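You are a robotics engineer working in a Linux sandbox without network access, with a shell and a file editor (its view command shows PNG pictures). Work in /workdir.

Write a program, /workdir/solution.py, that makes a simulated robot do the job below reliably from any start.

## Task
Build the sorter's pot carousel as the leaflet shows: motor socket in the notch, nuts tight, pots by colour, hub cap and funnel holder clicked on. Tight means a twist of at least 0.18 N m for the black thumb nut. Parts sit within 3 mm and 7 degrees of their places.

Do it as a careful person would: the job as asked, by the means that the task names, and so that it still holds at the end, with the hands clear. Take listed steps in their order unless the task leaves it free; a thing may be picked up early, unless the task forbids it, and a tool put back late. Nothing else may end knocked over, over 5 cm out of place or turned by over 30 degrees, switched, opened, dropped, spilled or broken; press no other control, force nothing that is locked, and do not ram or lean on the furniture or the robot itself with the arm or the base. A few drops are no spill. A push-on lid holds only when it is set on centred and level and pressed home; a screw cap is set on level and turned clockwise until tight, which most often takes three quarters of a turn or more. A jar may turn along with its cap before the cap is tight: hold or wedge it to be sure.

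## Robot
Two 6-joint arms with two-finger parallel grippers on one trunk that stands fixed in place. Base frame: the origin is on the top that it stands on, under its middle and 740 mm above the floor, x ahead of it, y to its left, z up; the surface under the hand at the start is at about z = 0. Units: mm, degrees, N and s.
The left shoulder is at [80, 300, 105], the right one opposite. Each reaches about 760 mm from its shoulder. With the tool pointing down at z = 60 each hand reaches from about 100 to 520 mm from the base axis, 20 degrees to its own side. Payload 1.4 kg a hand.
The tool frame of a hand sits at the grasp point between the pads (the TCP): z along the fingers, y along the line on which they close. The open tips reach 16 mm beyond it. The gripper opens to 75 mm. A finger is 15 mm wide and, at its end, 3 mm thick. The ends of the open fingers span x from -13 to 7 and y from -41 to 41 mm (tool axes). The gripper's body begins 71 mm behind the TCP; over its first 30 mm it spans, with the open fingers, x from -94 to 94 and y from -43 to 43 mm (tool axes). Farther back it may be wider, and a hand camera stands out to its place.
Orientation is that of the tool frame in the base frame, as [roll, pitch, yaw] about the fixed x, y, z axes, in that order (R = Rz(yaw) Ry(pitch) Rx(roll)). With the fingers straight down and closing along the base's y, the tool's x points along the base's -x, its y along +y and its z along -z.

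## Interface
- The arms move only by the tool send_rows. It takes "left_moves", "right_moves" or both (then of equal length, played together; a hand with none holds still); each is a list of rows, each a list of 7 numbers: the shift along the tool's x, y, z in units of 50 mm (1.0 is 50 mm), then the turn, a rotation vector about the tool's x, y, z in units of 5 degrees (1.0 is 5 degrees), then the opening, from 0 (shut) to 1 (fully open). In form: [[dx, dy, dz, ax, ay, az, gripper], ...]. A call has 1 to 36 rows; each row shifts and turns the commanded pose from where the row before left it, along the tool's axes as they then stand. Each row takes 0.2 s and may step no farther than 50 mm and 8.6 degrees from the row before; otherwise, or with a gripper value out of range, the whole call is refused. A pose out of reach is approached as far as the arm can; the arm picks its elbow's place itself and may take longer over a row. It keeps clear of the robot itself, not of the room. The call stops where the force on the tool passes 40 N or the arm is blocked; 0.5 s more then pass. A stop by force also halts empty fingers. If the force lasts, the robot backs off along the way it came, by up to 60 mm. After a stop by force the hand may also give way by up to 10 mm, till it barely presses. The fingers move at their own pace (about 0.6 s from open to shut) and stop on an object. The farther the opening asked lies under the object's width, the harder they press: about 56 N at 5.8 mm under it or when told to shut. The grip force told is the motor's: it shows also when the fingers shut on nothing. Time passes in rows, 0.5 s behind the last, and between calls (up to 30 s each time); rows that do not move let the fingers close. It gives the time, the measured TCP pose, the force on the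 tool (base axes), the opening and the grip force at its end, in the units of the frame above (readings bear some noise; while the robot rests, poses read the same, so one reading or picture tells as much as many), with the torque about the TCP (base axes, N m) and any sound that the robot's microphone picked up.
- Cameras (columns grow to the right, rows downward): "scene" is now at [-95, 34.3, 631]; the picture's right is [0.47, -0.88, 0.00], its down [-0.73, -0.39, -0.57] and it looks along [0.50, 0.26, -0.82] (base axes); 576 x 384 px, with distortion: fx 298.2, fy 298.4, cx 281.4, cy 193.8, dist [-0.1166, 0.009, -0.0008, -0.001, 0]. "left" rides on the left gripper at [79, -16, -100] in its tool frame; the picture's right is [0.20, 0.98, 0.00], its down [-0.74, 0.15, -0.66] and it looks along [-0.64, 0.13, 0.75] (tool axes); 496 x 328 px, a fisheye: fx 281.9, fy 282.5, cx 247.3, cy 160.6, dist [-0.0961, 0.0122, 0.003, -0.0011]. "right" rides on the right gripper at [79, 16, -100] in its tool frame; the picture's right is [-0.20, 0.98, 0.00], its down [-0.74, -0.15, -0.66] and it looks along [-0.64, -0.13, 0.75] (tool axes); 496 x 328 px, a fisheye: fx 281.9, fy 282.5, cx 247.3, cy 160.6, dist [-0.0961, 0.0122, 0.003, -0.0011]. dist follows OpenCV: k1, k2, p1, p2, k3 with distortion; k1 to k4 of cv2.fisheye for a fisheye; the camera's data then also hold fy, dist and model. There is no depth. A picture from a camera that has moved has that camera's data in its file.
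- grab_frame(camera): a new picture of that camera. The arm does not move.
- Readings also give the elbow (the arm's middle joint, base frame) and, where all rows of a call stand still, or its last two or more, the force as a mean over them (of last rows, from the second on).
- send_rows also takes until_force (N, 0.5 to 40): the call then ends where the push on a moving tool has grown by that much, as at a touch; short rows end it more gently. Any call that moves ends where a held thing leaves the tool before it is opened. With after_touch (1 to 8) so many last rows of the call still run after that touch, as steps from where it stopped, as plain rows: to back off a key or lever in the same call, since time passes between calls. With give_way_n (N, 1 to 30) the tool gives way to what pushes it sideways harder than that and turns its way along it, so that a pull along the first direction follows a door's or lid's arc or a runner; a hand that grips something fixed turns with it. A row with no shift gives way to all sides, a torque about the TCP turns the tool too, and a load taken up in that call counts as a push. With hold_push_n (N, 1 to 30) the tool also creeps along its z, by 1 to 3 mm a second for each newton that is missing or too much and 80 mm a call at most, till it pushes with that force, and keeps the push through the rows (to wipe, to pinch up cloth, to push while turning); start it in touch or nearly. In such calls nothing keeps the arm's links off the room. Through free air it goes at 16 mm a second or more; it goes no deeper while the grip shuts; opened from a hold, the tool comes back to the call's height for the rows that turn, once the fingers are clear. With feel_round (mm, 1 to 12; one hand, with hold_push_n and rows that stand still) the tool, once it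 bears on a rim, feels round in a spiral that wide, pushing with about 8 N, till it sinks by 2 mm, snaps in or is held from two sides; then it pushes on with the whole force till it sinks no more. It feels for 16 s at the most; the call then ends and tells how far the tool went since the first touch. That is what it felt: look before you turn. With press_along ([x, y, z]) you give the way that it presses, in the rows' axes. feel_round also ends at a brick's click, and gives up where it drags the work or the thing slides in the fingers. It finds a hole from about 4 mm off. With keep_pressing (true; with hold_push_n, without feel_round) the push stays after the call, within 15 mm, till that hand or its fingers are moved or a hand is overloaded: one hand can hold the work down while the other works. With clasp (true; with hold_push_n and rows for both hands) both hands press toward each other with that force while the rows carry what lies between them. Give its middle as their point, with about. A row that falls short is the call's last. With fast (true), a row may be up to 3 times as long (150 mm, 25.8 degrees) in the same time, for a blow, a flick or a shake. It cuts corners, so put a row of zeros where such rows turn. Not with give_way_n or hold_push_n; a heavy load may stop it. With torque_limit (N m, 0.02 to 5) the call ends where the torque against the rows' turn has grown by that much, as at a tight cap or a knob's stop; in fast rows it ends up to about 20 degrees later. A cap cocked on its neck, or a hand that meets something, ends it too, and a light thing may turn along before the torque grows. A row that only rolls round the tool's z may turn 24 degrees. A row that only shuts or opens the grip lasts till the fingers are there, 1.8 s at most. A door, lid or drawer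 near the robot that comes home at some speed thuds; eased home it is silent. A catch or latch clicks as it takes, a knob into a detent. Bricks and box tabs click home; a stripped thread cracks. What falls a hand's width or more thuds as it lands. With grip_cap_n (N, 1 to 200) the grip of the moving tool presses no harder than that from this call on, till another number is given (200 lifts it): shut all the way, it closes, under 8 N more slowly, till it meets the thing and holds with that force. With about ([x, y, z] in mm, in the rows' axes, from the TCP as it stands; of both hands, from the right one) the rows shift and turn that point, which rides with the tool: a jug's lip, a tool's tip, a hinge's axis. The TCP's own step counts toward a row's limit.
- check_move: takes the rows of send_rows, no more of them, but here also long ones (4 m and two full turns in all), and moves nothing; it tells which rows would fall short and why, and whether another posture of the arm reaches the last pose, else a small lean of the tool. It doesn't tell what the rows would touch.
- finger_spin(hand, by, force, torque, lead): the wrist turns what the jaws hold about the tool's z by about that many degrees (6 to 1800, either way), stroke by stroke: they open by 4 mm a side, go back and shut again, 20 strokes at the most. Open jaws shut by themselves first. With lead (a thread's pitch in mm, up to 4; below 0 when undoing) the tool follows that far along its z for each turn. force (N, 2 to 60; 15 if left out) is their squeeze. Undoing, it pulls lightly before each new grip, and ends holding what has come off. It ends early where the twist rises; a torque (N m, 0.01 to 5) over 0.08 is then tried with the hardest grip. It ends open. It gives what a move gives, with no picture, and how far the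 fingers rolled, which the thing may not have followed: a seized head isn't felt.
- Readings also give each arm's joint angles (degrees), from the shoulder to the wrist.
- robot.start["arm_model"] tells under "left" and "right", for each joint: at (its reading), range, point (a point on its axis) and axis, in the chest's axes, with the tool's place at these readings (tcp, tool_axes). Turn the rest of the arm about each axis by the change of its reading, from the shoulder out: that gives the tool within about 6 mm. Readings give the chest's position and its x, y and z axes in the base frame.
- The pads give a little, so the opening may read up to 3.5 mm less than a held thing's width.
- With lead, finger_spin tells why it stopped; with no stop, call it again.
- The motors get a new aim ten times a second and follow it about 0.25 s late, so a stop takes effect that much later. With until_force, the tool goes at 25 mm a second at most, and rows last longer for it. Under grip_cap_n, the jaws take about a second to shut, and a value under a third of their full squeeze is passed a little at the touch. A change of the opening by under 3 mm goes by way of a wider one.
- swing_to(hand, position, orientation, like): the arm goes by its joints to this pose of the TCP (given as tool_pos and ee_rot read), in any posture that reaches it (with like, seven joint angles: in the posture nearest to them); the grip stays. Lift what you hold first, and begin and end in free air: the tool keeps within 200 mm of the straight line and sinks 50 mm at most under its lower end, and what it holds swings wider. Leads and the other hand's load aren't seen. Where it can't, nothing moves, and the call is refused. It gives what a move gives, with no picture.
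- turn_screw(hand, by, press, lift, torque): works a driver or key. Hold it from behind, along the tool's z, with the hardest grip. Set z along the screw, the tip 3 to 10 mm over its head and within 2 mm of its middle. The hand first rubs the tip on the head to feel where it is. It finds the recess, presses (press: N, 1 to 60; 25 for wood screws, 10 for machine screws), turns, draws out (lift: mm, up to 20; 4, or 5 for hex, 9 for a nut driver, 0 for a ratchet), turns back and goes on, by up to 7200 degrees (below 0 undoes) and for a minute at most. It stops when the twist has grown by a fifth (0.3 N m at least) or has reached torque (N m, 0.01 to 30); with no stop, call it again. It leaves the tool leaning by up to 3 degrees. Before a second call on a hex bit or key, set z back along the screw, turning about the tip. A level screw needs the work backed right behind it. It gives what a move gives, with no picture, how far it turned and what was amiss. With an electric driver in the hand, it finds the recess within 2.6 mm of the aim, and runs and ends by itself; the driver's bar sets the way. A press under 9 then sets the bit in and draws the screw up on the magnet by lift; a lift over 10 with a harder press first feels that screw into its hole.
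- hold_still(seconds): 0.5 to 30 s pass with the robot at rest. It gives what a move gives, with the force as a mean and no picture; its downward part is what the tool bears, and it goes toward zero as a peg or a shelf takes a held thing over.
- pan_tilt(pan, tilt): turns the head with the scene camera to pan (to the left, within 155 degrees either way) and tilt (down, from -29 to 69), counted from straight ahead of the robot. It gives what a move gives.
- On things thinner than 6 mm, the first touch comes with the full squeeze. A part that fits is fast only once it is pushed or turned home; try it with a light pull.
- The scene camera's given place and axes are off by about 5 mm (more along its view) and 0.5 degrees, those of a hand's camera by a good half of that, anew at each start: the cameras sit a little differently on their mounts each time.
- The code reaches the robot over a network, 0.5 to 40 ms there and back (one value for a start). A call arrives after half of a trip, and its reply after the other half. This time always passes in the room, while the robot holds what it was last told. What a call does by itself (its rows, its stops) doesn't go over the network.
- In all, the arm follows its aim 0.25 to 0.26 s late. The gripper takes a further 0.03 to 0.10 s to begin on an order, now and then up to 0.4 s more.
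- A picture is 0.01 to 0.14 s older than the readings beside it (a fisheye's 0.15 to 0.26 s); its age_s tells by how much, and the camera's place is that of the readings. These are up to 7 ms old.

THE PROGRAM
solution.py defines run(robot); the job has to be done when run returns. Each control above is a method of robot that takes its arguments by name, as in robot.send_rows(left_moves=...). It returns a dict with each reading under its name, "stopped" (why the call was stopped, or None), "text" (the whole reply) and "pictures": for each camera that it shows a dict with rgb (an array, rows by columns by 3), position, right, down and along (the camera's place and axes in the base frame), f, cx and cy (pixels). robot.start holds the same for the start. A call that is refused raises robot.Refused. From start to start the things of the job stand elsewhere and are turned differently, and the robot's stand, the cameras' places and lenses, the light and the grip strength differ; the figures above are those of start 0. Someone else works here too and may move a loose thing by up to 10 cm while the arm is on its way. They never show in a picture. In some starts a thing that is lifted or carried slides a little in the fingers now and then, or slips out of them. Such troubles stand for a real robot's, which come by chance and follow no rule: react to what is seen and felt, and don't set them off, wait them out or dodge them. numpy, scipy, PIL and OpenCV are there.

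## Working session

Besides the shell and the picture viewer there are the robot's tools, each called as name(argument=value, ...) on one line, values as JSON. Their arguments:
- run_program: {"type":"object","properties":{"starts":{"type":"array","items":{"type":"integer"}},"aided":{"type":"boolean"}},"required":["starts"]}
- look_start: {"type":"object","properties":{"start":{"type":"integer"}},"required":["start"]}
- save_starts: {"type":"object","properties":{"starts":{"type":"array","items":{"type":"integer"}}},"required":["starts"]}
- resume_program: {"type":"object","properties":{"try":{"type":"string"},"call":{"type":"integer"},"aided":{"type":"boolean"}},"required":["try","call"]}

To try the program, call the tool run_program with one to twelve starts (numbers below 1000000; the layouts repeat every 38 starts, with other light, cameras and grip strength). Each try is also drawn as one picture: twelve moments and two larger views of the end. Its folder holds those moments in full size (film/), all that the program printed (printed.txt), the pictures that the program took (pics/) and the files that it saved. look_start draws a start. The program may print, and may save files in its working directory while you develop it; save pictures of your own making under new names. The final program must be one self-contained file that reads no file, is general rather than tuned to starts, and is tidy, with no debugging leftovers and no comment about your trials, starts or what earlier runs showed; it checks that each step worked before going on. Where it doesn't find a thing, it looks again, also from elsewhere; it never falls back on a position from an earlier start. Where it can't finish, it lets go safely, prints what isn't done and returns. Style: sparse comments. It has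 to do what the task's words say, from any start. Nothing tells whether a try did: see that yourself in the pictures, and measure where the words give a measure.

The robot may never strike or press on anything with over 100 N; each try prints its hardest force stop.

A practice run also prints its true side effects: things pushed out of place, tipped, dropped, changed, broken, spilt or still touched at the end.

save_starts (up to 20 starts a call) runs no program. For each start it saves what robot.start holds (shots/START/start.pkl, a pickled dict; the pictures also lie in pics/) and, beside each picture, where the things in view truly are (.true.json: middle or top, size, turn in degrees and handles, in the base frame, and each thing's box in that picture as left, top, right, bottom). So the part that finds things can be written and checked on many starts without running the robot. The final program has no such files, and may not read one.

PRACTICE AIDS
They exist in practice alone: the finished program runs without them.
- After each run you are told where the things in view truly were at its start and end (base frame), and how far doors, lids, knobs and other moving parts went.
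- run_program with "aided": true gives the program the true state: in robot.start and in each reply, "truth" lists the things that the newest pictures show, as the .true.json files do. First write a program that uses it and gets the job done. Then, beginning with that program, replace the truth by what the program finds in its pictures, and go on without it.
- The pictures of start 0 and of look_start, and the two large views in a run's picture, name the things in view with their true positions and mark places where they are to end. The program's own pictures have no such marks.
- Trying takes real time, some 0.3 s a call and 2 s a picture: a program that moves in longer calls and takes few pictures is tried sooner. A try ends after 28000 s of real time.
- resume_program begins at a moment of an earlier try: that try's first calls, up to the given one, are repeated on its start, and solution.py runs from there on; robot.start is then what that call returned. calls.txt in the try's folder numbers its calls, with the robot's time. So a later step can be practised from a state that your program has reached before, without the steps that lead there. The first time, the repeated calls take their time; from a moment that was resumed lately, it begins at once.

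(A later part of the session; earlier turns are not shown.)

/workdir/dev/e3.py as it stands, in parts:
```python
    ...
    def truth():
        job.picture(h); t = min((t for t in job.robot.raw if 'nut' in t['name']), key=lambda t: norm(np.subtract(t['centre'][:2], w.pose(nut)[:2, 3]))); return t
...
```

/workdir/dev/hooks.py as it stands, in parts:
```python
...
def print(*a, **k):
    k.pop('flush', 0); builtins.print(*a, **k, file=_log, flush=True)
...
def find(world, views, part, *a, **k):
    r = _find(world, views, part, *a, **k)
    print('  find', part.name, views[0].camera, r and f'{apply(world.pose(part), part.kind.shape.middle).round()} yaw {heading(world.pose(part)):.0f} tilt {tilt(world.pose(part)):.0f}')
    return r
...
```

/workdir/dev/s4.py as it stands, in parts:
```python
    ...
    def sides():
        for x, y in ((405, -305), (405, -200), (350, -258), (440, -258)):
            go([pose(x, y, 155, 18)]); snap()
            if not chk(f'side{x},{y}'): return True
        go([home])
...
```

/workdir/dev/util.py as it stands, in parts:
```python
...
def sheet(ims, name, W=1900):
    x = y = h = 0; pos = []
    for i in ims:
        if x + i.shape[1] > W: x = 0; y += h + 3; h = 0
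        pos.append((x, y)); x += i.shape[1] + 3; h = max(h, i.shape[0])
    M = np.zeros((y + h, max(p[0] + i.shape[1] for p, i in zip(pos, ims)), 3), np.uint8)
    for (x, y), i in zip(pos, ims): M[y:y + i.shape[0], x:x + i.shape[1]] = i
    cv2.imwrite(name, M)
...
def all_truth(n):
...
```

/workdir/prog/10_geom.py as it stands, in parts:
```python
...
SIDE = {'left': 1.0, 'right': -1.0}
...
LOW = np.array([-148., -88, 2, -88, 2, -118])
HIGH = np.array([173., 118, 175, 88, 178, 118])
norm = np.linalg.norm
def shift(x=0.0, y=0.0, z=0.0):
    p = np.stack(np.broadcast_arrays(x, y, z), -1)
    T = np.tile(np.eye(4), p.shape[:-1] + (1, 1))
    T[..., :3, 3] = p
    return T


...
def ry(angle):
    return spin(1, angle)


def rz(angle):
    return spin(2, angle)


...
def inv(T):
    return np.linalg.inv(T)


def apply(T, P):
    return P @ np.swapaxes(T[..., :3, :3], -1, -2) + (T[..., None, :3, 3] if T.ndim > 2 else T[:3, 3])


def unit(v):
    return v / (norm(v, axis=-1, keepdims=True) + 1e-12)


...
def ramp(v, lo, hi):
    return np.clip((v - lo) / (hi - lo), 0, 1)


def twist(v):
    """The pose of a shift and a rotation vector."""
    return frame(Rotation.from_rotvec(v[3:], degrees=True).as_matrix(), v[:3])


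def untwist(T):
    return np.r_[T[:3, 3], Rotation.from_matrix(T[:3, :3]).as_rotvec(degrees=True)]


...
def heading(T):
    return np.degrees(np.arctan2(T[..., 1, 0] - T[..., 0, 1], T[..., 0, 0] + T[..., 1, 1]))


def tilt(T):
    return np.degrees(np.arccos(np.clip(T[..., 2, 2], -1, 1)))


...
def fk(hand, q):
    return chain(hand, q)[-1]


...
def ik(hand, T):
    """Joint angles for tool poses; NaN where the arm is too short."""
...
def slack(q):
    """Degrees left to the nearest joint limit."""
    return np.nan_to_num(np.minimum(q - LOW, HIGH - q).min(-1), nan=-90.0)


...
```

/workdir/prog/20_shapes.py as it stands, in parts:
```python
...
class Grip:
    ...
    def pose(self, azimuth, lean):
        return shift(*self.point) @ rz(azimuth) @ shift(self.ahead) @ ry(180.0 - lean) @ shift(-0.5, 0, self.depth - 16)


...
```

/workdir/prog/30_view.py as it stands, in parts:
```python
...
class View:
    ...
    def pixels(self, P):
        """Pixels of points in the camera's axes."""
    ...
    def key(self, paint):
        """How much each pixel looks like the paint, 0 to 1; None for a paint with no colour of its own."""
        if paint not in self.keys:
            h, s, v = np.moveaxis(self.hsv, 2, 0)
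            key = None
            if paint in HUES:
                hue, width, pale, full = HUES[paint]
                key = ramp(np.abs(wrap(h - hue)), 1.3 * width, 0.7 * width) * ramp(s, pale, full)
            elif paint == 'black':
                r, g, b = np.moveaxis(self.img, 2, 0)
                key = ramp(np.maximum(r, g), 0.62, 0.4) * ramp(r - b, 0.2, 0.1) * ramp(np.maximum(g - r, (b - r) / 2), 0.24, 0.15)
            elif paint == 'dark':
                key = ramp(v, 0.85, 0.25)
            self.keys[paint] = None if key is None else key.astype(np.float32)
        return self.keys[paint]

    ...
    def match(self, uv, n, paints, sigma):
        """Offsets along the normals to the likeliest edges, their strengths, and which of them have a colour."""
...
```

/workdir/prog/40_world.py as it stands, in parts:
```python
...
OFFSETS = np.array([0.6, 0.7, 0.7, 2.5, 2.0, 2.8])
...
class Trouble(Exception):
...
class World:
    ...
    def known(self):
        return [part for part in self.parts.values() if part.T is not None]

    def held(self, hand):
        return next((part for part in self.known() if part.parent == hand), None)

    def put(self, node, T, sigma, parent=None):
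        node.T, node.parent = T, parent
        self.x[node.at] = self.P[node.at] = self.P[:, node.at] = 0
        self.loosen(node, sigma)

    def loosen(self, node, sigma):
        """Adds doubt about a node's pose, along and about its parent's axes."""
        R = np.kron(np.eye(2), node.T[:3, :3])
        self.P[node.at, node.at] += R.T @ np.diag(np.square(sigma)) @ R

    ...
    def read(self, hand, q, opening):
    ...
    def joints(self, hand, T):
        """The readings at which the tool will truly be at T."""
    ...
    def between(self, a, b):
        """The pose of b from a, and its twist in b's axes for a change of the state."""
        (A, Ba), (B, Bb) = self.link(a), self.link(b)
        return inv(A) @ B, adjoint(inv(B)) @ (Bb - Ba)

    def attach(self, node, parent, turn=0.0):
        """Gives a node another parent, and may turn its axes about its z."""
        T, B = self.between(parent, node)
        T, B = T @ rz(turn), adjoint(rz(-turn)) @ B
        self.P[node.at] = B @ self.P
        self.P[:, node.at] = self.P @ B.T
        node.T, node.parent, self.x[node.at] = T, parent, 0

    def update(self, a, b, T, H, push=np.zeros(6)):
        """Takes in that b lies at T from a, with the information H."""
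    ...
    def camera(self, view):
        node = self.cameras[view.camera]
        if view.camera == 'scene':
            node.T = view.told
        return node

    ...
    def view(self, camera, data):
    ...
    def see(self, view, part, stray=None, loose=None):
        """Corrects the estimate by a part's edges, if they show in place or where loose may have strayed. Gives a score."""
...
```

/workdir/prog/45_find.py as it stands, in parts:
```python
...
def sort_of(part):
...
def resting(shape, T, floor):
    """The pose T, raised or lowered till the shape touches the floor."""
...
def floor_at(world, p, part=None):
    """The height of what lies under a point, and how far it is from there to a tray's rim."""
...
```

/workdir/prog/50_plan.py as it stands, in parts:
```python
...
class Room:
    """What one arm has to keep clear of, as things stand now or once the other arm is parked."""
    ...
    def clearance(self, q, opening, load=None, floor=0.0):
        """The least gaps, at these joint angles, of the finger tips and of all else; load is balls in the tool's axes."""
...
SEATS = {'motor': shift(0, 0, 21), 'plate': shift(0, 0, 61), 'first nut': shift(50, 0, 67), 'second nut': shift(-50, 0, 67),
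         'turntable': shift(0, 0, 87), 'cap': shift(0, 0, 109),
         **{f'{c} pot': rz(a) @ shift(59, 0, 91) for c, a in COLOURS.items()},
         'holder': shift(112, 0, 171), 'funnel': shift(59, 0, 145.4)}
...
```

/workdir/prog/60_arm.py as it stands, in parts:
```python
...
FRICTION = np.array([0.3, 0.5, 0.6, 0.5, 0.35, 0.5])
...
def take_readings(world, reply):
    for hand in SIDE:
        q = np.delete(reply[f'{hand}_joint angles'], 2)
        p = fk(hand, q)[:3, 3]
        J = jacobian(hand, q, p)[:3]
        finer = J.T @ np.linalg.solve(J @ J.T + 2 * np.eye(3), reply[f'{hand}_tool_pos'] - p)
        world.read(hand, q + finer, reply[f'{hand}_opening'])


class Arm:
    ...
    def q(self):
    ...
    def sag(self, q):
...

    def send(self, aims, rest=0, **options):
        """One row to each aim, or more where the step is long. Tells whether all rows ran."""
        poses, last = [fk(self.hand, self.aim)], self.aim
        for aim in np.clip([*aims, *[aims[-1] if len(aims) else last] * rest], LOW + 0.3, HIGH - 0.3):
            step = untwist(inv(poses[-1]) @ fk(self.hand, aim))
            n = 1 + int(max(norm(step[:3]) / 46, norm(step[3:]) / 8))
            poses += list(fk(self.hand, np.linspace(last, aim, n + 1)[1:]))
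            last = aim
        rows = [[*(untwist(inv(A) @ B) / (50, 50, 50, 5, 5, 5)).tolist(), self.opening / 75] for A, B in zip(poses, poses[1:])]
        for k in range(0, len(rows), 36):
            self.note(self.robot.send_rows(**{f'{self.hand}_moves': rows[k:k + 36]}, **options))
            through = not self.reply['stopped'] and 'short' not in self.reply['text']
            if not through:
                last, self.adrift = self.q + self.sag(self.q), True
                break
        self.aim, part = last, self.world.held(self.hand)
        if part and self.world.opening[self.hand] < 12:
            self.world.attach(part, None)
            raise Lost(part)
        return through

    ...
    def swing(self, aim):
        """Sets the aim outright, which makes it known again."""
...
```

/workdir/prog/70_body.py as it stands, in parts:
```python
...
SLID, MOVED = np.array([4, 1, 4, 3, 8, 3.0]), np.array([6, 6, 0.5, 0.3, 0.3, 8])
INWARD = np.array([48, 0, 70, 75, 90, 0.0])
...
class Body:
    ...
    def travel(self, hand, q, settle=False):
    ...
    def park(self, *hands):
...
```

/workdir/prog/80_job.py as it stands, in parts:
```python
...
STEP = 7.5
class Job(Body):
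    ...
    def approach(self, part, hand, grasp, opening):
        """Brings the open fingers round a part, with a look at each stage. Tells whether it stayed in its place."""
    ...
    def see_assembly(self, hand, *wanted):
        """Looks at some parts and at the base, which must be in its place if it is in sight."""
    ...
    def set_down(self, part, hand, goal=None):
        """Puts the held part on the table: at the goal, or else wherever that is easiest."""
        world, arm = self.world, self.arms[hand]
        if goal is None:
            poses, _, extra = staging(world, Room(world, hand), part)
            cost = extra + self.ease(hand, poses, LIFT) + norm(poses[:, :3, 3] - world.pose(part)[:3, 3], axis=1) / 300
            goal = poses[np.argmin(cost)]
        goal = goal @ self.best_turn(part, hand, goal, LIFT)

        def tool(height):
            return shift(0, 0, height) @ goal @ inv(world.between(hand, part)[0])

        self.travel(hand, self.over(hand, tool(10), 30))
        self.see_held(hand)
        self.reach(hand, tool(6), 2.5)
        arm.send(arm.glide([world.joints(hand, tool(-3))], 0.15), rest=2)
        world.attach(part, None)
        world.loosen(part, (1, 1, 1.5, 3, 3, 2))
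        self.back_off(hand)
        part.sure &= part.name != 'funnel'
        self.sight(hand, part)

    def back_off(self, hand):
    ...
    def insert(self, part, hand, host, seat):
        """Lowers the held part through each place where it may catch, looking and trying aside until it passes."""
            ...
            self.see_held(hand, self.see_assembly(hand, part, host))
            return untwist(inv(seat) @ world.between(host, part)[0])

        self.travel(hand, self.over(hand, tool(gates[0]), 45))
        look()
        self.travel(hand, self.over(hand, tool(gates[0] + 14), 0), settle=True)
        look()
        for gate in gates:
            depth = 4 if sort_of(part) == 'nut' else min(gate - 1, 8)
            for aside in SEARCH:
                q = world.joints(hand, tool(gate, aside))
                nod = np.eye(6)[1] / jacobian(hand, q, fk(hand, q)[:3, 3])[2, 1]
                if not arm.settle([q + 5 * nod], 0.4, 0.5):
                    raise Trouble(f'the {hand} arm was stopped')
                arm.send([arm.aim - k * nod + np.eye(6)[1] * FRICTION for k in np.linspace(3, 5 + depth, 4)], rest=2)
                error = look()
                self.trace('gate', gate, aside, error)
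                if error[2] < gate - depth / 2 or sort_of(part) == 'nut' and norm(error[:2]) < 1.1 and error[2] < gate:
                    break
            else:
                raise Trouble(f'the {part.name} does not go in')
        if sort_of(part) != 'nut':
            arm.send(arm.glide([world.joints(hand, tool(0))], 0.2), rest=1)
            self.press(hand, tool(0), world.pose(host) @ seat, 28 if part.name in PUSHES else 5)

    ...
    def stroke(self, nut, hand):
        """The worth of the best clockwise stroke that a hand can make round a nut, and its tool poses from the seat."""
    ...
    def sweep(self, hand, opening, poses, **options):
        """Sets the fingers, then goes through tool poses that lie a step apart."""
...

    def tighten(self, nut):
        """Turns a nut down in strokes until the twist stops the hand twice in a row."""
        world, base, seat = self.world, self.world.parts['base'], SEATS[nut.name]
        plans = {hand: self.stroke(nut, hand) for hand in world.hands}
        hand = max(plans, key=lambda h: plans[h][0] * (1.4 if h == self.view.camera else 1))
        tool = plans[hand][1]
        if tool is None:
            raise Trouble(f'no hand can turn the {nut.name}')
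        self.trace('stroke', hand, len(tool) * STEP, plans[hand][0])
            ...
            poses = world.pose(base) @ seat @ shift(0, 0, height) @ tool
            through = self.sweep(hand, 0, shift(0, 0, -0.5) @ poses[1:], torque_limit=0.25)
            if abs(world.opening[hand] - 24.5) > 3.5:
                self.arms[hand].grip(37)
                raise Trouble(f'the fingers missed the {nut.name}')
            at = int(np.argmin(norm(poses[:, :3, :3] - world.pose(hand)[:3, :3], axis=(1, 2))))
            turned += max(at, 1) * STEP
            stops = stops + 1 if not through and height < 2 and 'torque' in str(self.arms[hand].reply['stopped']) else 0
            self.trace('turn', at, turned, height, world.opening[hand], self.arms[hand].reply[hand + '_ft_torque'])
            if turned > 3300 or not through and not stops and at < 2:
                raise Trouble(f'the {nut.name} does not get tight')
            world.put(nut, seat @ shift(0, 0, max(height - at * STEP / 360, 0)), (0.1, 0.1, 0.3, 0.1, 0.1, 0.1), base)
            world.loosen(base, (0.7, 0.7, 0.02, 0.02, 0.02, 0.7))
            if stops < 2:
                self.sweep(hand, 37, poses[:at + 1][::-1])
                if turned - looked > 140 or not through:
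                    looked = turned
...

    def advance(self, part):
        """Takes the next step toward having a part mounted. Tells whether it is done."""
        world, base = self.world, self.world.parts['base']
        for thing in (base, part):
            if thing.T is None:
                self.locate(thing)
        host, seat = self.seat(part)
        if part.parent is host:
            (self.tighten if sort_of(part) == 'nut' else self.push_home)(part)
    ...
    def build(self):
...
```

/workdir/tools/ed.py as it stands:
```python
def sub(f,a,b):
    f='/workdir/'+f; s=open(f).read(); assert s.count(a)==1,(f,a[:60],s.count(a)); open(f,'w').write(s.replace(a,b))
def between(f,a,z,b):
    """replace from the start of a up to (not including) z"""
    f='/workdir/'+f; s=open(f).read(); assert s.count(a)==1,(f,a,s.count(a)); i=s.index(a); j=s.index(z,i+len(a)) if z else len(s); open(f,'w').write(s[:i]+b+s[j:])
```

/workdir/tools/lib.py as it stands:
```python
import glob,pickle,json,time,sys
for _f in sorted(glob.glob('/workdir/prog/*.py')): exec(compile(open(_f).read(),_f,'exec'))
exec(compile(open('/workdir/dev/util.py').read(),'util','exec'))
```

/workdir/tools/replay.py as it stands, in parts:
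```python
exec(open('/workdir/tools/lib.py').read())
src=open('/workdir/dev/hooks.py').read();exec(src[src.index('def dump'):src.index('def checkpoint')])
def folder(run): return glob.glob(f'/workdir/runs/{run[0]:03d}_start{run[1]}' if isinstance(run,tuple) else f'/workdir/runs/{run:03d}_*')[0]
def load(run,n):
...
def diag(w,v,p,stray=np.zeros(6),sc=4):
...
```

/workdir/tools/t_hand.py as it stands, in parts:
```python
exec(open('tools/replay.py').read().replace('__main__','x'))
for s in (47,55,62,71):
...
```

```bash
cd /workdir && ls runs/025_start31/ | grep -v pkl | head -20 | tr '\n' ' '; ls runs/025_start31/film | tr '\n' ' '; sed -n '104,124p' runs/025_start31/calls.txt | cut -c1-150; cat > /tmp/a.py <<'E'
exec(open('/workdir/tools/replay.py').read())
ims=[cv2.resize(cv2.imread(f'{folder(r)}/o{n:03d}.jpg'),None,fx=.62,fy=.62,interpolation=cv2.INTER_AREA) for r,n in [((25,31),107),((25,31),115),((25,31),119),((25,28),119),((25,28),135),((25,33),117),((25,19),311),((25,19),313),((25,19),321)]]
sheet(ims,'view/a.png')
for r,n in [((25,31),107),((25,31),115),((25,31),119),((25,28),119),((25,28),135),((25,33),117)]:
    w,v,d=load(r,n); print(r,n,w.q['left'],untwist(w.between(w.parts['base'],'left')[0])[:3],heading(w.between(w.parts['base'],'left')[0]@ry(180)))
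E
python3 /tmp/a.py
```

```text
calls.txt film film.png log.txt o023.jpg o025.jpg o027.jpg o029.jpg o032.jpg o034.jpg o036.jpg o041.jpg o047.jpg o049.jpg o051.jpg o055.jpg o058.jpg o060.jpg o062.jpg o067.jpg 00_0s.png 01_6s.png 02_20s.png 03_68s.png 04_96s.png 05_114s.png 06_147s.png 07_175s.png 08_232s.png 09_277s.png 10_349s.png 11_413s.png 104 224.2 s grab_frame
105 232.4 s send_rows
106 236.2 s send_rows
107 236.2 s grab_frame
108 237.6 s send_rows
109 239.1 s send_rows
110 240.5 s send_rows
111 241.3 s swing_to
112 248.3 s send_rows
113 248.4 s grab_frame
114 251.7 s send_rows
115 251.7 s grab_frame
116 256.3 s send_rows
117 259.0 s send_rows
118 261.8 s send_rows
119 261.8 s grab_frame
120 265.9 s send_rows
121 267.1 s send_rows
122 268.7 s send_rows
123 270.0 s send_rows
124 270.9 s swing_to
(25, 31) 107 [  20.2    -1.65   96.     84.24   89.8  -114.09] [ 52.25  -9.83 171.07] 25.776175101800234
(25, 31) 115 [  20.43   -2.72  107.59   75.     90.88 -114.3 ] [ 55.24 -16.25 125.04] 25.51661968746364
(25, 31) 119 [  20.33   -4.28  110.22   71.7    89.78 -117.9 ] [ 54.2  -10.96 120.2 ] 22.0358892494209
(25, 28) 119 [  24.64  -11.85  120.17   67.73   90.58 -117.2 ] [ 38.33  -7.87 102.11] -51.48003460360942
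(25, 28) 135 [  24.59  -12.44  119.79   64.73   90.01 -117.39] [ 44.3    5.09 110.03] -51.66229979016627
(25, 33) 117 [ 18.56  10.77  99.66  66.19  90.12 -94.8 ] [49.38 -1.04 93.21] -127.54700237415328
```

View /workdir/view/a.png

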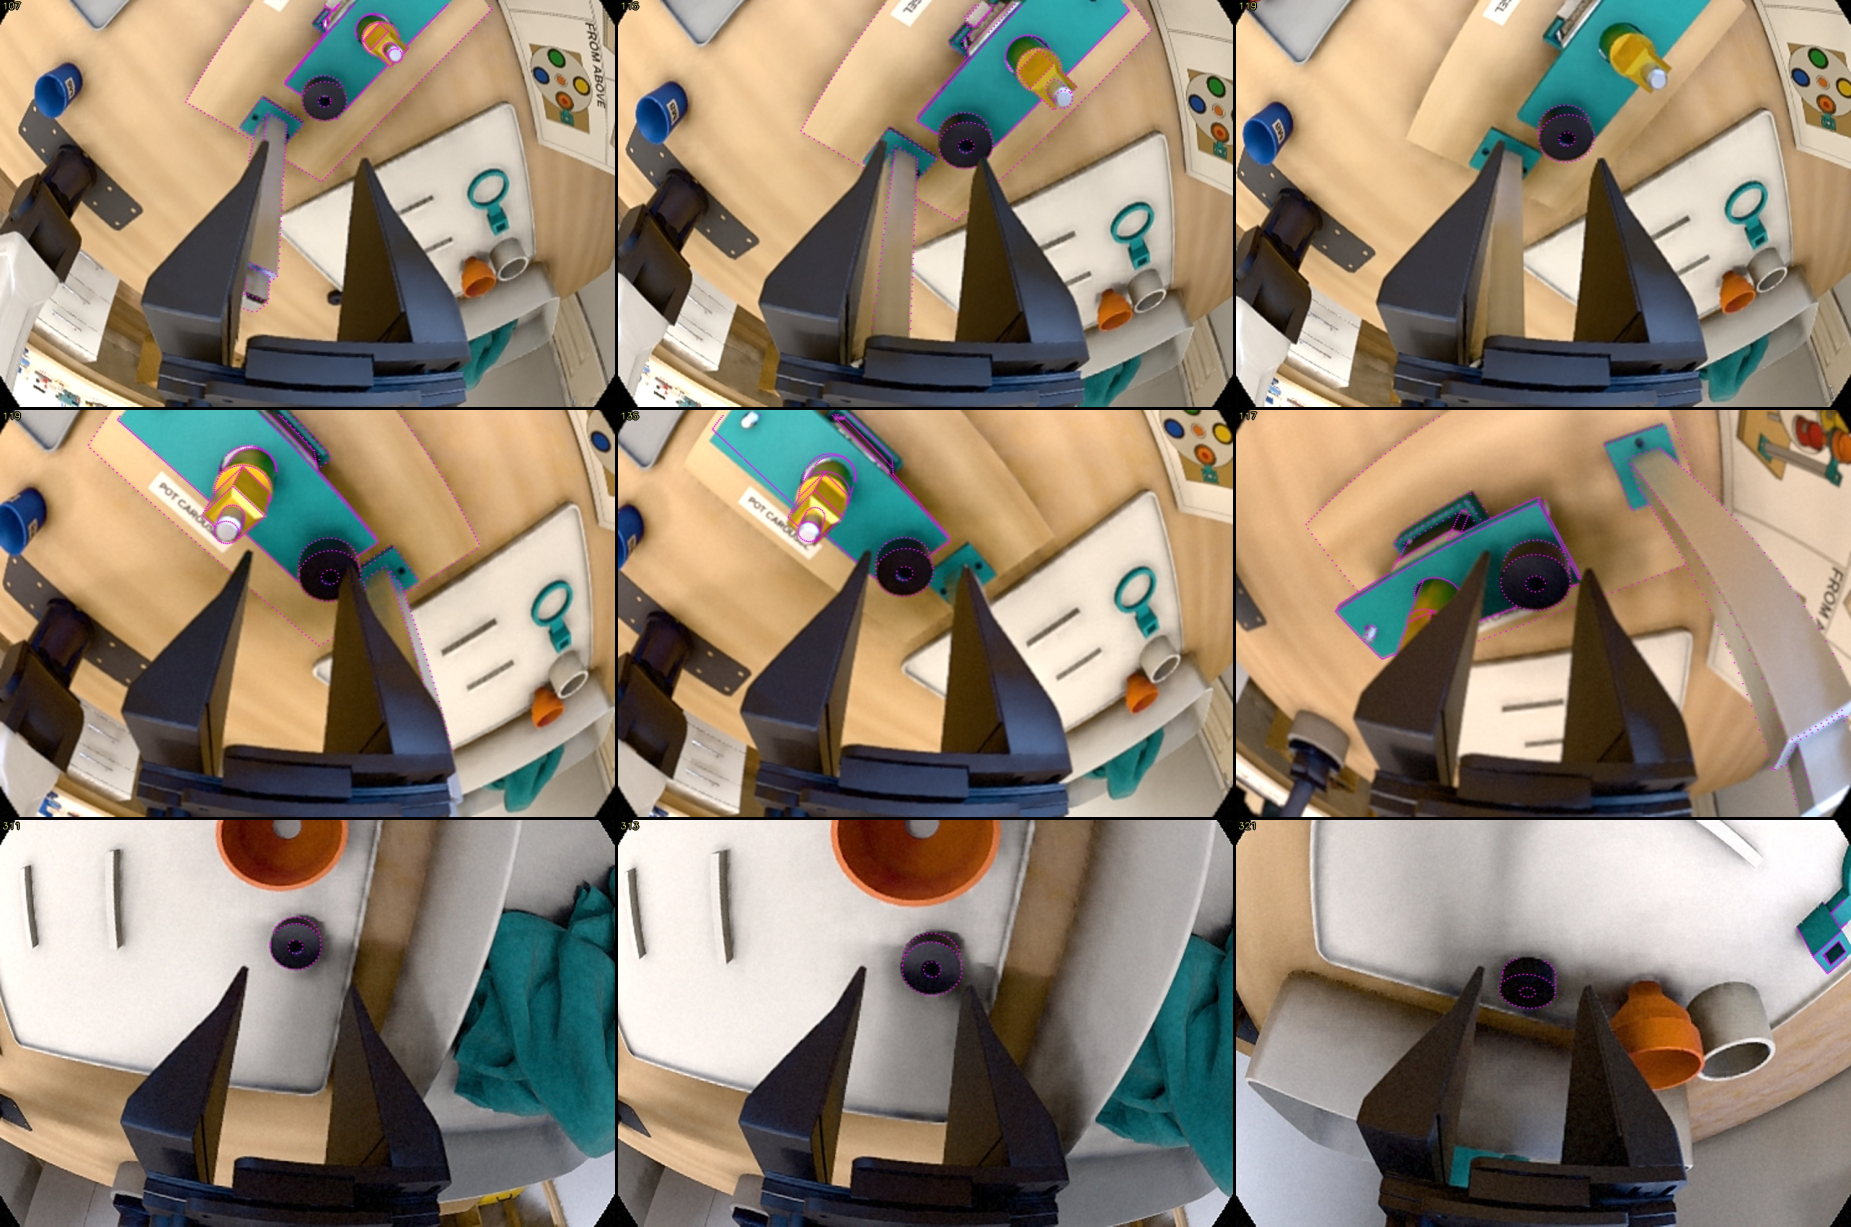

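```bash
cd /workdir && awk '/CK 530/,/\[537\] leg/' runs/025_start33/log.txt | cut -c1-330; awk '/CK 588/,/CK 682/' runs/025_start33/log.txt | grep -v "  look" | cut -c1-120; sed -n '118,126p' runs/025_start33/calls.txt | tr '\n' ';'; tail -8 runs/025_start28/log.txt | cut -c1-200; for s in 33 31 28 19; do echo == $s; awk '/CK 20 /,/CK [0-9]* first nut/' runs/025_start$s/log.txt | grep -E "gate|gripped|votes|slid" | cut -c1-100; done
```

```text
CK 530 yellow pot  t=1142 cpu=81 real=1394
[530] leg yellow pot left False
   TEXT 531 send_rows left hand out of reach, approached as far as the arm can: row 13 (row 13: joint 4 at its end (1 is at the shoulder); short by 15.0 mm and 3.0 degrees)
[531] TROUBLE the left arm was stopped
[537] leg yellow pot left False
CK 588 holder  t=1277 cpu=86 real=1535
[588] leg holder left False
[599] gripped 21.5 22
[610] gate 15.3 [0 0] [ 0.81 -1.24 13.61  0.16 -0.08 -0.24]
[615] gate 15.3 [0 0] [ 0.66 -0.26 13.29 -0.19  0.08  0.43]
[619] gate 15.3 [0.56 0.57] [ 0.85  1.15 13.51  0.12  0.36 -0.19]
[624] gate 15.3 [-0.57  0.56] [-0.27  0.24 11.87  0.21  0.47 -0.17]
[628] gate 15.3 [-0.56 -0.57] [-0.34  0.11 11.85  0.26  0.4   0.2 ]
[633] gate 15.3 [ 0.57 -0.56] [-0.15  0.1  12.61  0.29  0.69 -0.02]
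[638] gate 15.3 [-0.05  1.6 ] [-0.19  0.37 12.16  0.06  0.85 -0.16]
[642] gate 15.3 [-1.41  0.76] [-0.08  0.41 11.25  0.1   0.31  0.01]
[644] press 5.6 [-0.69 -0.31  3.41] False
   TEXT 645 send_rows heard: snap
[645] press 11.2 [-0.87 -0.09 -1.61] True
[649] released 0.92 [-0.31 -0.17  0.36  0.25 -0.   -0.25]
CK 649 funnel  t=1395 cpu=90 real=1740
  find funnel right [ 440. -124.   31.] yaw 1 tilt 0
[653] leg funnel left False
  find funnel left [ 438. -124.   31.] yaw -2 tilt 1
[665] gripped 47.0 48
[669] slid?
[676] gate 32 [0 0] [ 1.21 -1.83 24.57  1.03  0.59  0.23]
[678] press 5.0 [ 0.46  0.38 -0.97] False
[682] released 0.56 [ 0.13 -1.49 -2.21 -0.84  0.45 -0.08]
CK 682 end  t=1472 cpu=94 real=1818
118 257.3 s send_rows;119 259.4 s send_rows;120 261.9 s send_rows;121 264.2 s send_rows;122 266.8 s send_rows;123 269.1 s send_rows;124 271.6 s send_rows;125 273.9 s send_rows;126 276.4 s send_rows;    ~~~~~~~~~^^^^^^^
  File "solution.py", line 1573, in park
    self.travel(hand, PARKED)
    ~~~~~~~~~~~^^^^^^^^^^^^^^
  File "solution.py", line 1568, in travel
    raise Trouble(f'the {hand} arm was stopped')
<run_path>.Trouble: the left arm was stopped

== 33
[22] votes [ 0.   -4.   -3.61  0.  ] [0.   1.   0.62 0.  ]
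[26] votes [ 4.   -4.   -3.61 -4.  ] [1.   1.   0.62 0.94]
[36] gripped 20.3 20.5
[47] gate 13.4 [0 0] [-0.43  0.79  7.05  0.66  0.71 -0.05]
[61] gripped 41.2 42
[72] gate 57 [0 0] [-1.05  0.35 48.83 -0.67 -1.44  0.07]
[76] gate 26 [0 0] [ 0.61  0.01 18.53 -0.47 -1.35  0.06]
[81] gate 12.4 [0 0] [ 0.15 -0.12  5.31 -0.53 -1.12 -0.43]
== 31
[23] votes [ 0.  4. -4.  0.] [0. 1. 1. 0.]
[30] gripped 20.3 20.5
[41] gate 13.4 [0 0] [ 0.89 -0.35  8.62 -0.45 -0.92  0.2 ]
[56] gripped 41.1 42
[67] gate 57 [0 0] [ 0.25 -0.85 51.51 -0.44 -0.87  0.08]
[70] gate 26 [0 0] [ 1.39  0.09 19.69 -0.37 -1.13 -0.11]
[73] gate 12.4 [0 0] [ 0.37 -0.05  8.35 -0.29 -0.61 -0.  ]
== 28
[22] votes [-4.  0.  0.  4.] [1. 0. 0. 1.]
[31] gripped 20.2 20.5
[42] gate 13.4 [0 0] [ 0.02 -0.24  5.1  -1.26  0.2  -0.1 ]
[55] gripped 41.0 42
[65] gate 57 [0 0] [ 0.26  0.02 48.38  2.06 -0.33  0.13]
[70] gate 26 [0 0] [-0.78 -0.08 17.45  1.83 -0.34 -0.13]
[75] gate 12.4 [0 0] [ 0.27  0.67  5.3   1.83 -0.25  0.24]
== 19
[22] votes [ 0. -4. -4.  0.] [0. 1. 1. 0.]
[25] votes [ 2.78 -4.   -4.   -4.  ] [0.74 1.   1.   1.  ]
[34] gripped 20.2 20.5
[45] gate 13.4 [0 0] [-0.5   0.46  4.77  0.29  1.59  0.11]
[59] gripped 41.1 42
[69] gate 57 [0 0] [-0.08 -0.02 49.37 -0.32 -2.12  0.05]
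[74] gate 26 [0 0] [ 2.19 -0.58 26.31 -0.21 -1.27 -0.03]
[78] gate 26 [0 0] [ 0.83  0.3  19.06 -0.27 -1.98 -0.02]
[83] gate 12.4 [0 0] [ 0.56 -0.19  5.54 -0.2  -1.95 -0.1 ]
```

```bash
cd /workdir && cat > /tmp/a.py <<'E'
exec(open('/workdir/tools/replay.py').read())
ims=[]
for n in (311,313,317,319,321,334):
    w,v,d=load((25,19),n); ims.append(diag(w,v,w.parts['second nut'],MOVED*.5))
    p=w.parts['second nut'];uv=v.pixels(apply(w.between(w.camera(v),p)[0],np.array([0,0,7.])));u0,v0=(uv-45).astype(int).clip(0)
    ims.append(cv2.resize(cv2.cvtColor((v.key('black')[v0:v0+90,u0:u0+90]*255).astype(np.uint8),cv2.COLOR_GRAY2BGR),None,fx=3,fy=3))
sheet([cv2.resize(i,None,fx=300/i.shape[0],fy=300/i.shape[0]) for i in ims],'view/a.png')
E
python3 /tmp/a.py
```

```text
second nut score 0.56 surprise 0.2 n 140 [-0.1   0.28 -0.59  0.02 -0.02  0.6 ] {'black/black': (47, 0.84), 'black/plain': (95, 0.55)}
second nut score 0.22 surprise 0.7 n 170 [ 3.19 -1.86  1.06 -0.05 -0.1   2.21] {'black/black': (63, 0.21), 'black/plain': (106, 0.23)}
second nut score 0.64 surprise 0.1 n 136 [ 1.04  1.08 -0.38 -0.03 -0.    0.85] {'black/black': (46, 0.86), 'black/plain': (90, 0.6)}
second nut score 0.73 surprise 0.0 n 123 [ 0.3  -0.13  0.13 -0.05 -0.01  0.22] {'black/black': (47, 0.68), 'black/plain': (77, 0.74)}
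second nut score 0.19 surprise 5.3 n 134 [-0.57 -6.53  1.85 -0.24 -0.14 -0.39] {'black/black': (53, 0.14), 'none/black': (15, 0.95), 'black/plain': (66, 0.05)}
second nut score 0.48 surprise 0.2 n 112 [-1.51 -0.53  0.01 -0.01  0.02  0.14] {'black/black': (43, 0.22), 'black/plain': (70, 0.53)}
```

View /workdir/view/a.png

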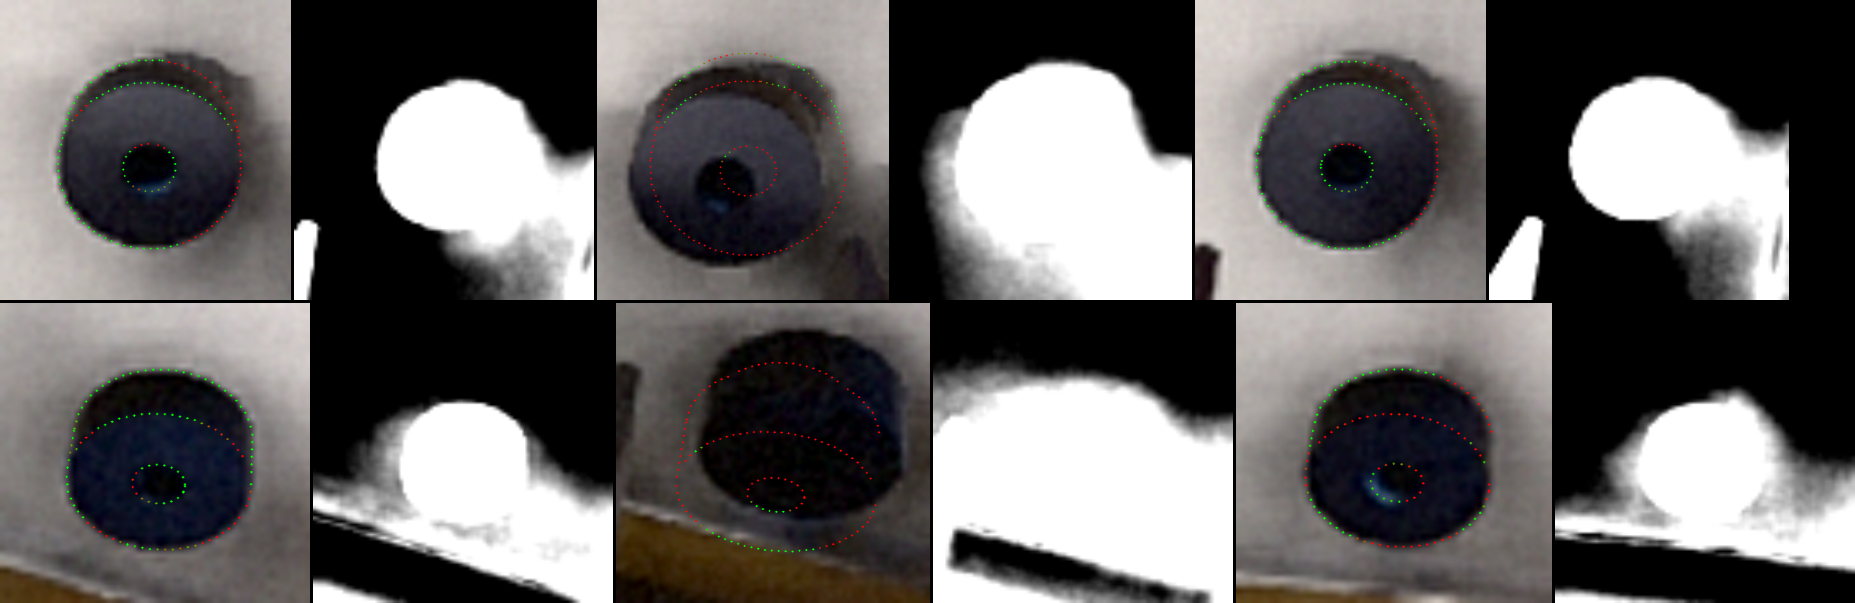

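```bash
cd /workdir
cat > tools/t_nut.py <<'E'
exec(open('/workdir/tools/replay.py').read())
import re
cases=[]
for r in eval(sys.argv[1]):
    k=0
    for l in open(folder(r)+'/log.txt'):
        m=re.match(r'  look (\d+) .*(FIRSTN|SECOND) ([\d.]+)',l)
        if m:
            w=None
            cases.append((r,int(m[1]),'first nut' if m[2]=='FIRSTN' else 'second nut',float(m[3])))
out=[];last=None
for r,n,name,old in cases:
    w,v,d=load(r,n);p=w.parts[name];kind='free' if p.parent is None else 'held' if isinstance(p.parent,str) else 'on'
    if kind=='on' and n%5: continue
    x0,P0=w.x.copy(),w.P.copy()
    s=w.see(v,p,*( (MOVED,p) if kind=='free' else (SLID,p) if kind=='held' else ()))
    false=[];f=''
    if kind=='free':
        T=w.pose(p)
        for dx in ((45,0),(0,45),(-45,0),(0,-45)):
            w.x,w.P=x0.copy(),P0.copy();keep=p.T;p.T=shift(*dx,0)@p.T;false.append(w.see(v,p,MOVED,p));p.T=keep
        w.x,w.P=x0.copy(),P0.copy()
        f=find(w,[v],p,T[:3,3]) and round(norm(w.pose(p)[:3,3]-T[:3,3]),1)
        print(r,n,kind,old,round(s,2),np.round(false,2),f)
    out.append((kind,old,s))
for k in ('held','on'): a=np.array([o[1:] for o in out if o[0]==k]);print(k,len(a),'old',np.percentile(a[:,0],[0,10,50]),'new',np.percentile(a[:,1],[0,10,50]))
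E
python3 - <<'E'
exec(open('/workdir/tools/ed.py').read())
sub('prog/30_view.py',"""                key = ramp(np.maximum(r, g), 0.62, 0.4) * ramp(r - b, 0.2, 0.1)""","""                light = np.maximum(r, g)
                around = np.clip(1.15 * cv2.morphologyEx(light, cv2.MORPH_CLOSE, np.ones((61, 61))), 0.3, 1)
                key = ramp(light / around, 0.66, 0.3) * ramp(r - b, 0.2, 0.1)""")
E
export OMP_NUM_THREADS=1 OPENBLAS_NUM_THREADS=1; python3 tools/t_nut.py "[(25,19),(25,33),(25,31),(25,28)]"
```

```text
(25, 19) 91 free 0.83 0.83 [0. 0. 0. 0.] 1.3
(25, 19) 93 free 0.79 0.79 [0. 0. 0. 0.] 2.0
(25, 19) 95 free 0.68 0.68 [0. 0. 0. 0.] 0.7
(25, 19) 311 free 0.55 0.66 [0. 0. 0. 0.] 0.2
(25, 19) 313 free 0.0 0.7 [0. 0. 0. 0.] 0.0
(25, 19) 319 free 0.74 0.95 [0. 0. 0. 0.] 0.2
(25, 19) 321 free 0.0 0.71 [0. 0. 0. 0.] 0.4
(25, 19) 334 free 0.0 0.88 [0. 0. 0. 0.] 1.4
(25, 33) 89 free 0.9 0.9 [0. 0. 0. 0.] 1.4
(25, 33) 91 free 0.63 0.98 [0. 0. 0. 0.] 1.7
(25, 33) 93 free 0.0 0.88 [0. 0. 0. 0.] 0.8
(25, 33) 302 free 0.83 0.82 [0. 0. 0. 0.] 1.4
(25, 33) 304 free 0.85 0.85 [0. 0. 0. 0.] 1.2
(25, 33) 308 free 0.66 0.66 [0. 0. 0. 0.] 1.4
(25, 31) 82 free 0.98 0.98 [0.   0.   0.82 0.  ] 1.5
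(25, 31) 84 free 0.93 0.94 [0. 0. 0. 0.] 2.1
(25, 31) 87 free 0.0 0.73 [0.   0.   0.61 0.  ] 0.7
(25, 28) 86 free 0.92 0.92 [0. 0. 0. 0.] 1.6
(25, 28) 88 free 0.92 0.97 [0. 0. 0. 0.] 2.0
(25, 28) 92 free 0.66 0.92 [0. 0. 0. 0.] 0.5
held 20 old [0.   0.61 0.79] new [0.51 0.74 0.79]
on 22 old [0.76 0.81 0.88] new [0.71 0.79 0.9 ]
```

```bash
cd /workdir && python3 - <<'E'
exec(open('/workdir/tools/ed.py').read())
between('prog/60_arm.py',"    def send(self, aims","        for k in range(0, len(rows), 36)",'''    def send(self, aims, rest=0, openings=(), **options):
        """One row to each aim, or more where the step is long. Tells whether all rows ran."""
        rows, last, most = [], self.aim, 2.5 if options.get('fast') else 1
        for k, aim in enumerate(np.clip([*aims, *[aims[-1] if len(aims) else last] * rest], LOW + 0.3, HIGH - 0.3)):
            self.opening = openings[k] if k < len(openings) else self.opening
            step = untwist(inv(fk(self.hand, last)) @ fk(self.hand, aim))
            poses = fk(self.hand, np.linspace(last, aim, 2 + int(max(norm(step[:3]) / 46, norm(step[3:]) / 8) / most)))
            rows += [[*(untwist(D) / (50, 50, 50, 5, 5, 5)).tolist(), self.opening / 75] for D in inv(poses[:-1]) @ poses[1:]]
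            last = aim
''')
between('prog/80_job.py',"    def tighten(self, nut):","    def advance(self, part)",'''    def whirl(self, hand, poses, most):
        """Quick strokes through the poses and back, up to so many degrees. Gives the degrees, or 0 if it was stopped."""
        arm, span = self.arms[hand], (len(poses) - 1) * STEP
        way = np.array([self.world.joints(hand, T) for T in poses])
        way = np.array([np.interp(np.linspace(0, span, 1 + len(way) // 2), STEP * np.arange(len(way)), q) for q in way.T]).T
        aims, lead = way + [arm.sag(q) for q in way], 0.8 * FRICTION * np.clip(np.gradient(way, axis=0) / 0.4, -1, 1)
        count = int(np.clip(most / span, 1, 17 // len(way)))
        rows, openings = [*aims + lead, *(aims - lead)[::-1]] * count, ([21.5] * len(way) + [37] * len(way)) * count
        return count * span * arm.send(rows, 1, openings, fast=True, torque_limit=0.3)

    def tighten(self, nut):
        """Turns a nut down in strokes, quick ones first, until the twist stops the hand twice in a row."""
        world, base, seat = self.world, self.world.parts['base'], SEATS[nut.name]
        plans = {hand: self.stroke(nut, hand) for hand in world.hands}
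        hand = max(plans, key=lambda h: plans[h][0] * (1.4 if h == self.view.camera else 1))
        arm, tool = self.arms[hand], plans[hand][1]
        if tool is None:
            raise Trouble(f'no hand can turn the {nut.name}')
        self.trace('stroke', hand, len(tool) * STEP, plans[hand][0])
        world.attach(nut, base, -heading(world.between(base, nut)[0]))
        self.approach(nut, hand, tool[0], 37)
        stops = 0
        for count in range(45):
            height = max((inv(seat) @ world.between(base, nut)[0])[2, 3], 0)
            poses = world.pose(base) @ seat @ shift(0, 0, height - 0.3) @ tool
            turned = self.whirl(hand, poses, (height - 0.5) * 360) if height > 0.8 and not arm.adrift else None
            if not turned:
                if arm.adrift:
                    self.sweep(hand, 37, poses[:self.nearest(hand, poses) + 1][::-1])
                    arm.swing(arm.aim)
                through = self.sweep(hand, 0, poses[1:], torque_limit=0.25)
                stopped, gripped = not through and 'torque' in str(arm.reply['stopped']), world.opening[hand]
                at = self.nearest(hand, poses)
                turned, stops = at * STEP, (stops + 1) * (stopped and height < 1)
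                self.trace('turn', at, height, world.opening[hand], arm.reply[hand + '_ft_torque'])
                self.sweep(hand, 37, poses[:at + 1][::-1] if stops < 2 else poses[at:at + 1])
                if abs(gripped - 24.5) > 3.5:
                    raise Trouble(f'the fingers missed the {nut.name}')
            world.put(nut, seat @ shift(0, 0, max(height - turned / 360, 0)), (0.1, 0.1, 0.3, 0.1, 0.1, 0.1), base)
            world.loosen(base, (1, 1, 0.02, 0.02, 0.02, 1))
            if stops == 2:
                self.back_off(hand)
                self.see_assembly(hand, nut)
                self.trace('tight', untwist(inv(seat) @ world.between(base, nut)[0]))
                return
            if turned > 60 or stops or count % 3 == 0:
                self.see_assembly(hand, nut)
                self.trace('whirled', turned, height, untwist(inv(seat) @ world.between(base, nut)[0])[2], untwist(world.pose(base))[[0, 1, 5]],
                           untwist(inv(tool[0]) @ world.between(nut, hand)[0]))
        raise Trouble(f'the {nut.name} does not get tight')

    def nearest(self, hand, poses):
        return int(np.argmin(norm(poses[:, :3, :3] - self.world.pose(hand)[:3, :3], axis=(1, 2))))

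''')
sub('prog/80_job.py',"""            depth = 4 if sort_of(part) == 'nut' else min(gate - 1, 8)
""","""            depth = {'nut': 4, 'holder': 12}.get(sort_of(part), min(gate - 1, 8))
""")
sub('prog/80_job.py',"error[2] < gate - depth / 2 or","error[2] < gate - min(depth / 2, 3.3) or")
E
cat > tools/fake.py <<'E'
"""kinematic stand-in: python3 tools/fake.py 0-37 [seed] [v]"""
exec(open('/workdir/tools/lib.py').read())
import traceback
class Fake:
    class Refused(Exception): pass
    def __init__(s, n):
        s.start = pickle.load(open(f'/workdir/shots/{n % 38}/start.pkl', 'rb')); s.t = s.n = 0; s.notes = []
        s.q = {h: np.delete(s.start[h + '_joint angles'], 2) for h in SIDE}; s.cmd = {h: fk(h, s.q[h]) for h in SIDE}; s.open = dict.fromkeys(SIDE, 75.)
    def reply(s, stopped=None, text=''):
        s.n += 1; r = dict(stopped=stopped, text=text)
        for h in SIDE: r.update({h + '_joint angles': np.insert(s.q[h], 2, 0), h + '_tool_pos': fk(h, s.q[h])[:3, 3], h + '_opening': s.open[h], h + '_ft_torque': 0})
        return r
    def width(s, h):
        w = s.job.world; T = w.pose(h)
        if w.held(h): return w.opening[h]
        best = [(norm(apply(inv(T) @ w.pose(p), g.point)[:2] * (.4, 1)) + max(abs(apply(inv(T) @ w.pose(p), g.point)[2] - 16 + g.depth) - 2, 0), g.width) for p in w.known() for g in p.kind.grips]
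        d, width = min(best); return width - .8 if d < 15 else 0
    def send_rows(s, left_moves=None, right_moves=None, fast=False, torque_limit=None):
        h, rows = ('left', left_moves) if left_moves else ('right', right_moves); k = 3 if fast else 1; job = s.job; qs = []
        assert 1 <= len(rows) <= 36
        if any(norm(r[:3]) > k or norm(r[3:6]) * 5 > 8.6 * k for r in rows): s.notes.append('REFUSED'); raise s.Refused('step')
        s.t += .5 + .2 * len(rows)
        for r in rows:
            T = s.cmd[h] @ twist(np.multiply(r[:6], (50, 50, 50, 5, 5, 5))); q = ik(h, T)
            if slack(q) < 0: s.notes.append(f'short {q.round()} {traceback.extract_stack()[-3].name}'); return s.reply(text='short')
            s.cmd[h] = T; s.open[h] = r[6] * 75 if r[6] > .33 or r[6] * 75 > s.open[h] else max(r[6] * 75, s.width(h))
            s.q[h] = q - job.arms[h].sag(q); qs.append(s.q[h])
        caller = [f.name for f in traceback.extract_stack()]
        if 'travel' in caller or 'back_off' in caller:
            tips, rest = Room(job.world, h).clearance(np.array(qs), s.open[h], job.load(h) if 'travel' in caller else None)
            if rest.min() < -1.5 or tips.min() < -4: s.notes.append(f'graze {tips.min():.0f} {rest.min():.0f} row {np.argmin(np.minimum(tips, rest))}/{len(qs)} {job.now} {"<".join(c for c in caller[-3:-7:-1])}')
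        if torque_limit and not fast and untwist(job.world.between(job.world.parts['base'], job.world.parts[job.now])[0])[2] < 67.05: return s.reply('torque')
        return s.reply()
    def swing_to(s, hand, position, like, orientation):
        q = np.delete(like, 2); s.cmd[hand] = fk(hand, q); s.q[hand] = q - s.job.arms[hand].sag(q); s.t += .8; return s.reply()
def fake_look(job, hand, *wanted):
    job.view = type('V', (), dict(camera=hand))(); w = job.world; f = w.parts['funnel']
    if f.parent is None and 85 < tilt(w.pose(f)) < 125:
        T = w.pose(f); c = apply(T, np.array([0, 0, 23.])); yaw = np.degrees(np.arctan2(T[1, 2], T[0, 2]))
        w.put(f, resting(f.kind.shape, shift(*c) @ rz(yaw) @ ry(73.3) @ shift(0, 0, -23), floor_at(w, c)[0]), np.ones(6))
    return {p: .9 for p in w.known()}
def fake_survey(job):
    for name, T in job.truth.items(): job.world.put(job.world.parts[name], T, np.ones(6) * .01)
    job.park(*SIDE)
    if 'left' in job.world.hands: job.travel('left', INWARD); job.park('left')
_press = Job.press
def fake_press(job, hand, *a): _press(job, hand, *a); job.arms[hand].clicked = True
def label_votes(world, view, motor):
    eye = world.pose(world.cameras[view.camera])[:3, 3]; sides = -(world.pose(motor) @ rz(np.arange(4) * 90))[:, :3, 1]
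    return ramp(unit(eye - world.pose(motor)[:3, 3] - (0, 0, 20)) @ sides.T, .15, .33) * (4, -4, -4, -4)
def find(*a, **k): return True
def tr(job, *a):
    if VERB: print('  ', *a)
    if a[0] == 'leg': job.robot.notes.append(a[1].replace(' ', '')[:3] + ':' + a[2][0].upper() + '+' * a[3]) if a[3] or a[2] != 'left' else None
    if a[0] == 'stroke': job.robot.notes.append(f'{a[1][0]}{a[2]:.0f}')
    if a[0] == 'TROUBLE': job.robot.notes.append(f'!{a[1]} [{">".join(f.name for f in traceback.extract_tb(a[1].__traceback__)[1:])}]')
Body.look, Body.survey, Body.trace, Job.press = fake_look, fake_survey, tr, fake_press
Body.mark = lambda job, name: setattr(job, 'now', name)
Body.snagged = lambda job, *a: False
def make(n, seed=0):
    rng = np.random.default_rng(n * 100 + seed); r = Fake(n); job = r.job = Job(r); job.now = 'start'; job.truth = all_truth(n)
    for h, k in job.world.arm.items():
        job.world.x[k:k + 6] = rng.normal(0, OFFSETS) * (seed > 0); job.world.x[job.world.feet[h].at][:3] += rng.normal(0, (7, 6, 2)) * (seed > 0)
    job.world.P *= 1e-6
    return job
VERB = len(sys.argv) > 3
if __name__ == '__main__' and len(sys.argv) > 1:
    for n in ([k for a in sys.argv[1].split(',') for k in range(int(a.split('-')[0]), int(a.split('-')[-1]) + 1)]):
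        job = make(n, int(sys.argv[2]) if len(sys.argv) > 2 else 0); t = time.process_time()
        try: job.build()
        except Exception as e: job.robot.notes.append('CRASH ' + traceback.format_exc()[-400:])
        notes = [x for k, x in enumerate(job.robot.notes) if x not in job.robot.notes[:k] or len(x) < 9]
        print(n, len(job.done), f'{job.robot.t:.0f}s cpu {time.process_time() - t:.0f}', '; '.join(notes), flush=True)
E
export OMP_NUM_THREADS=1 OPENBLAS_NUM_THREADS=1; time python3 tools/fake.py 33,28
```

```text
Stopped at the holder: the left arm was stopped.
33 10 1072s cpu 47 !the left arm has no clear way [advance>pick>approach>travel]; l38; !the second nut does not sit in its place [advance>release]; l142; short [-171.  -25.   77. -172.   74. -115.] travel; !the left arm was stopped [advance>tighten>approach>travel]; l142; short [ -80.  -13.   56. -148.   33.  -65.] travel; l142; short [-35.  11.  52.  -7.  42. 120.] travel; l142; short [-169.  -28.   88. -172.   88.  155.] travel; !the left arm was stopped [advance>pick>approach>travel]; short [ 35.  nan  nan  nan  82. -43.] travel; !the left arm was stopped [advance>insert>travel]; hol:R+; hol:R+; hol:R+; hol:R+; hol:R+; hol:R+; hol:R+; hol:R+; hol:R+; hol:R+; hol:R+; hol:R+; hol:R+; short [ 30.  nan  nan  nan 100.  23.] travel; CRASH  in <module>
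    try: job.build()
         ~~~~~~~~~^^
  File "/workdir/prog/80_job.py", line 385, in build
    self.park(*SIDE)
    ~~~~~~~~~^^^^^^^
  File "/workdir/prog/70_body.py", line 84, in park
    self.travel(hand, PARKED)
    ~~~~~~~~~~~^^^^^^^^^^^^^^
  File "/workdir/prog/70_body.py", line 79, in travel
    raise Trouble(f'the {hand} arm was stopped')
Trouble: the right arm was stopped

Stopped at the second nut: a pose is out of reach.
28 3 332s cpu 6 l38; short [52. nan nan nan 97. 46.] travel; !the left arm was stopped [advance>insert>travel]; !no grasp brings the second nut to its place [advance>next_leg]; !a pose is out of reach [recover>back_off>over]
real	0m53.312s
user	0m50.925s
sys	0m1.839s
```

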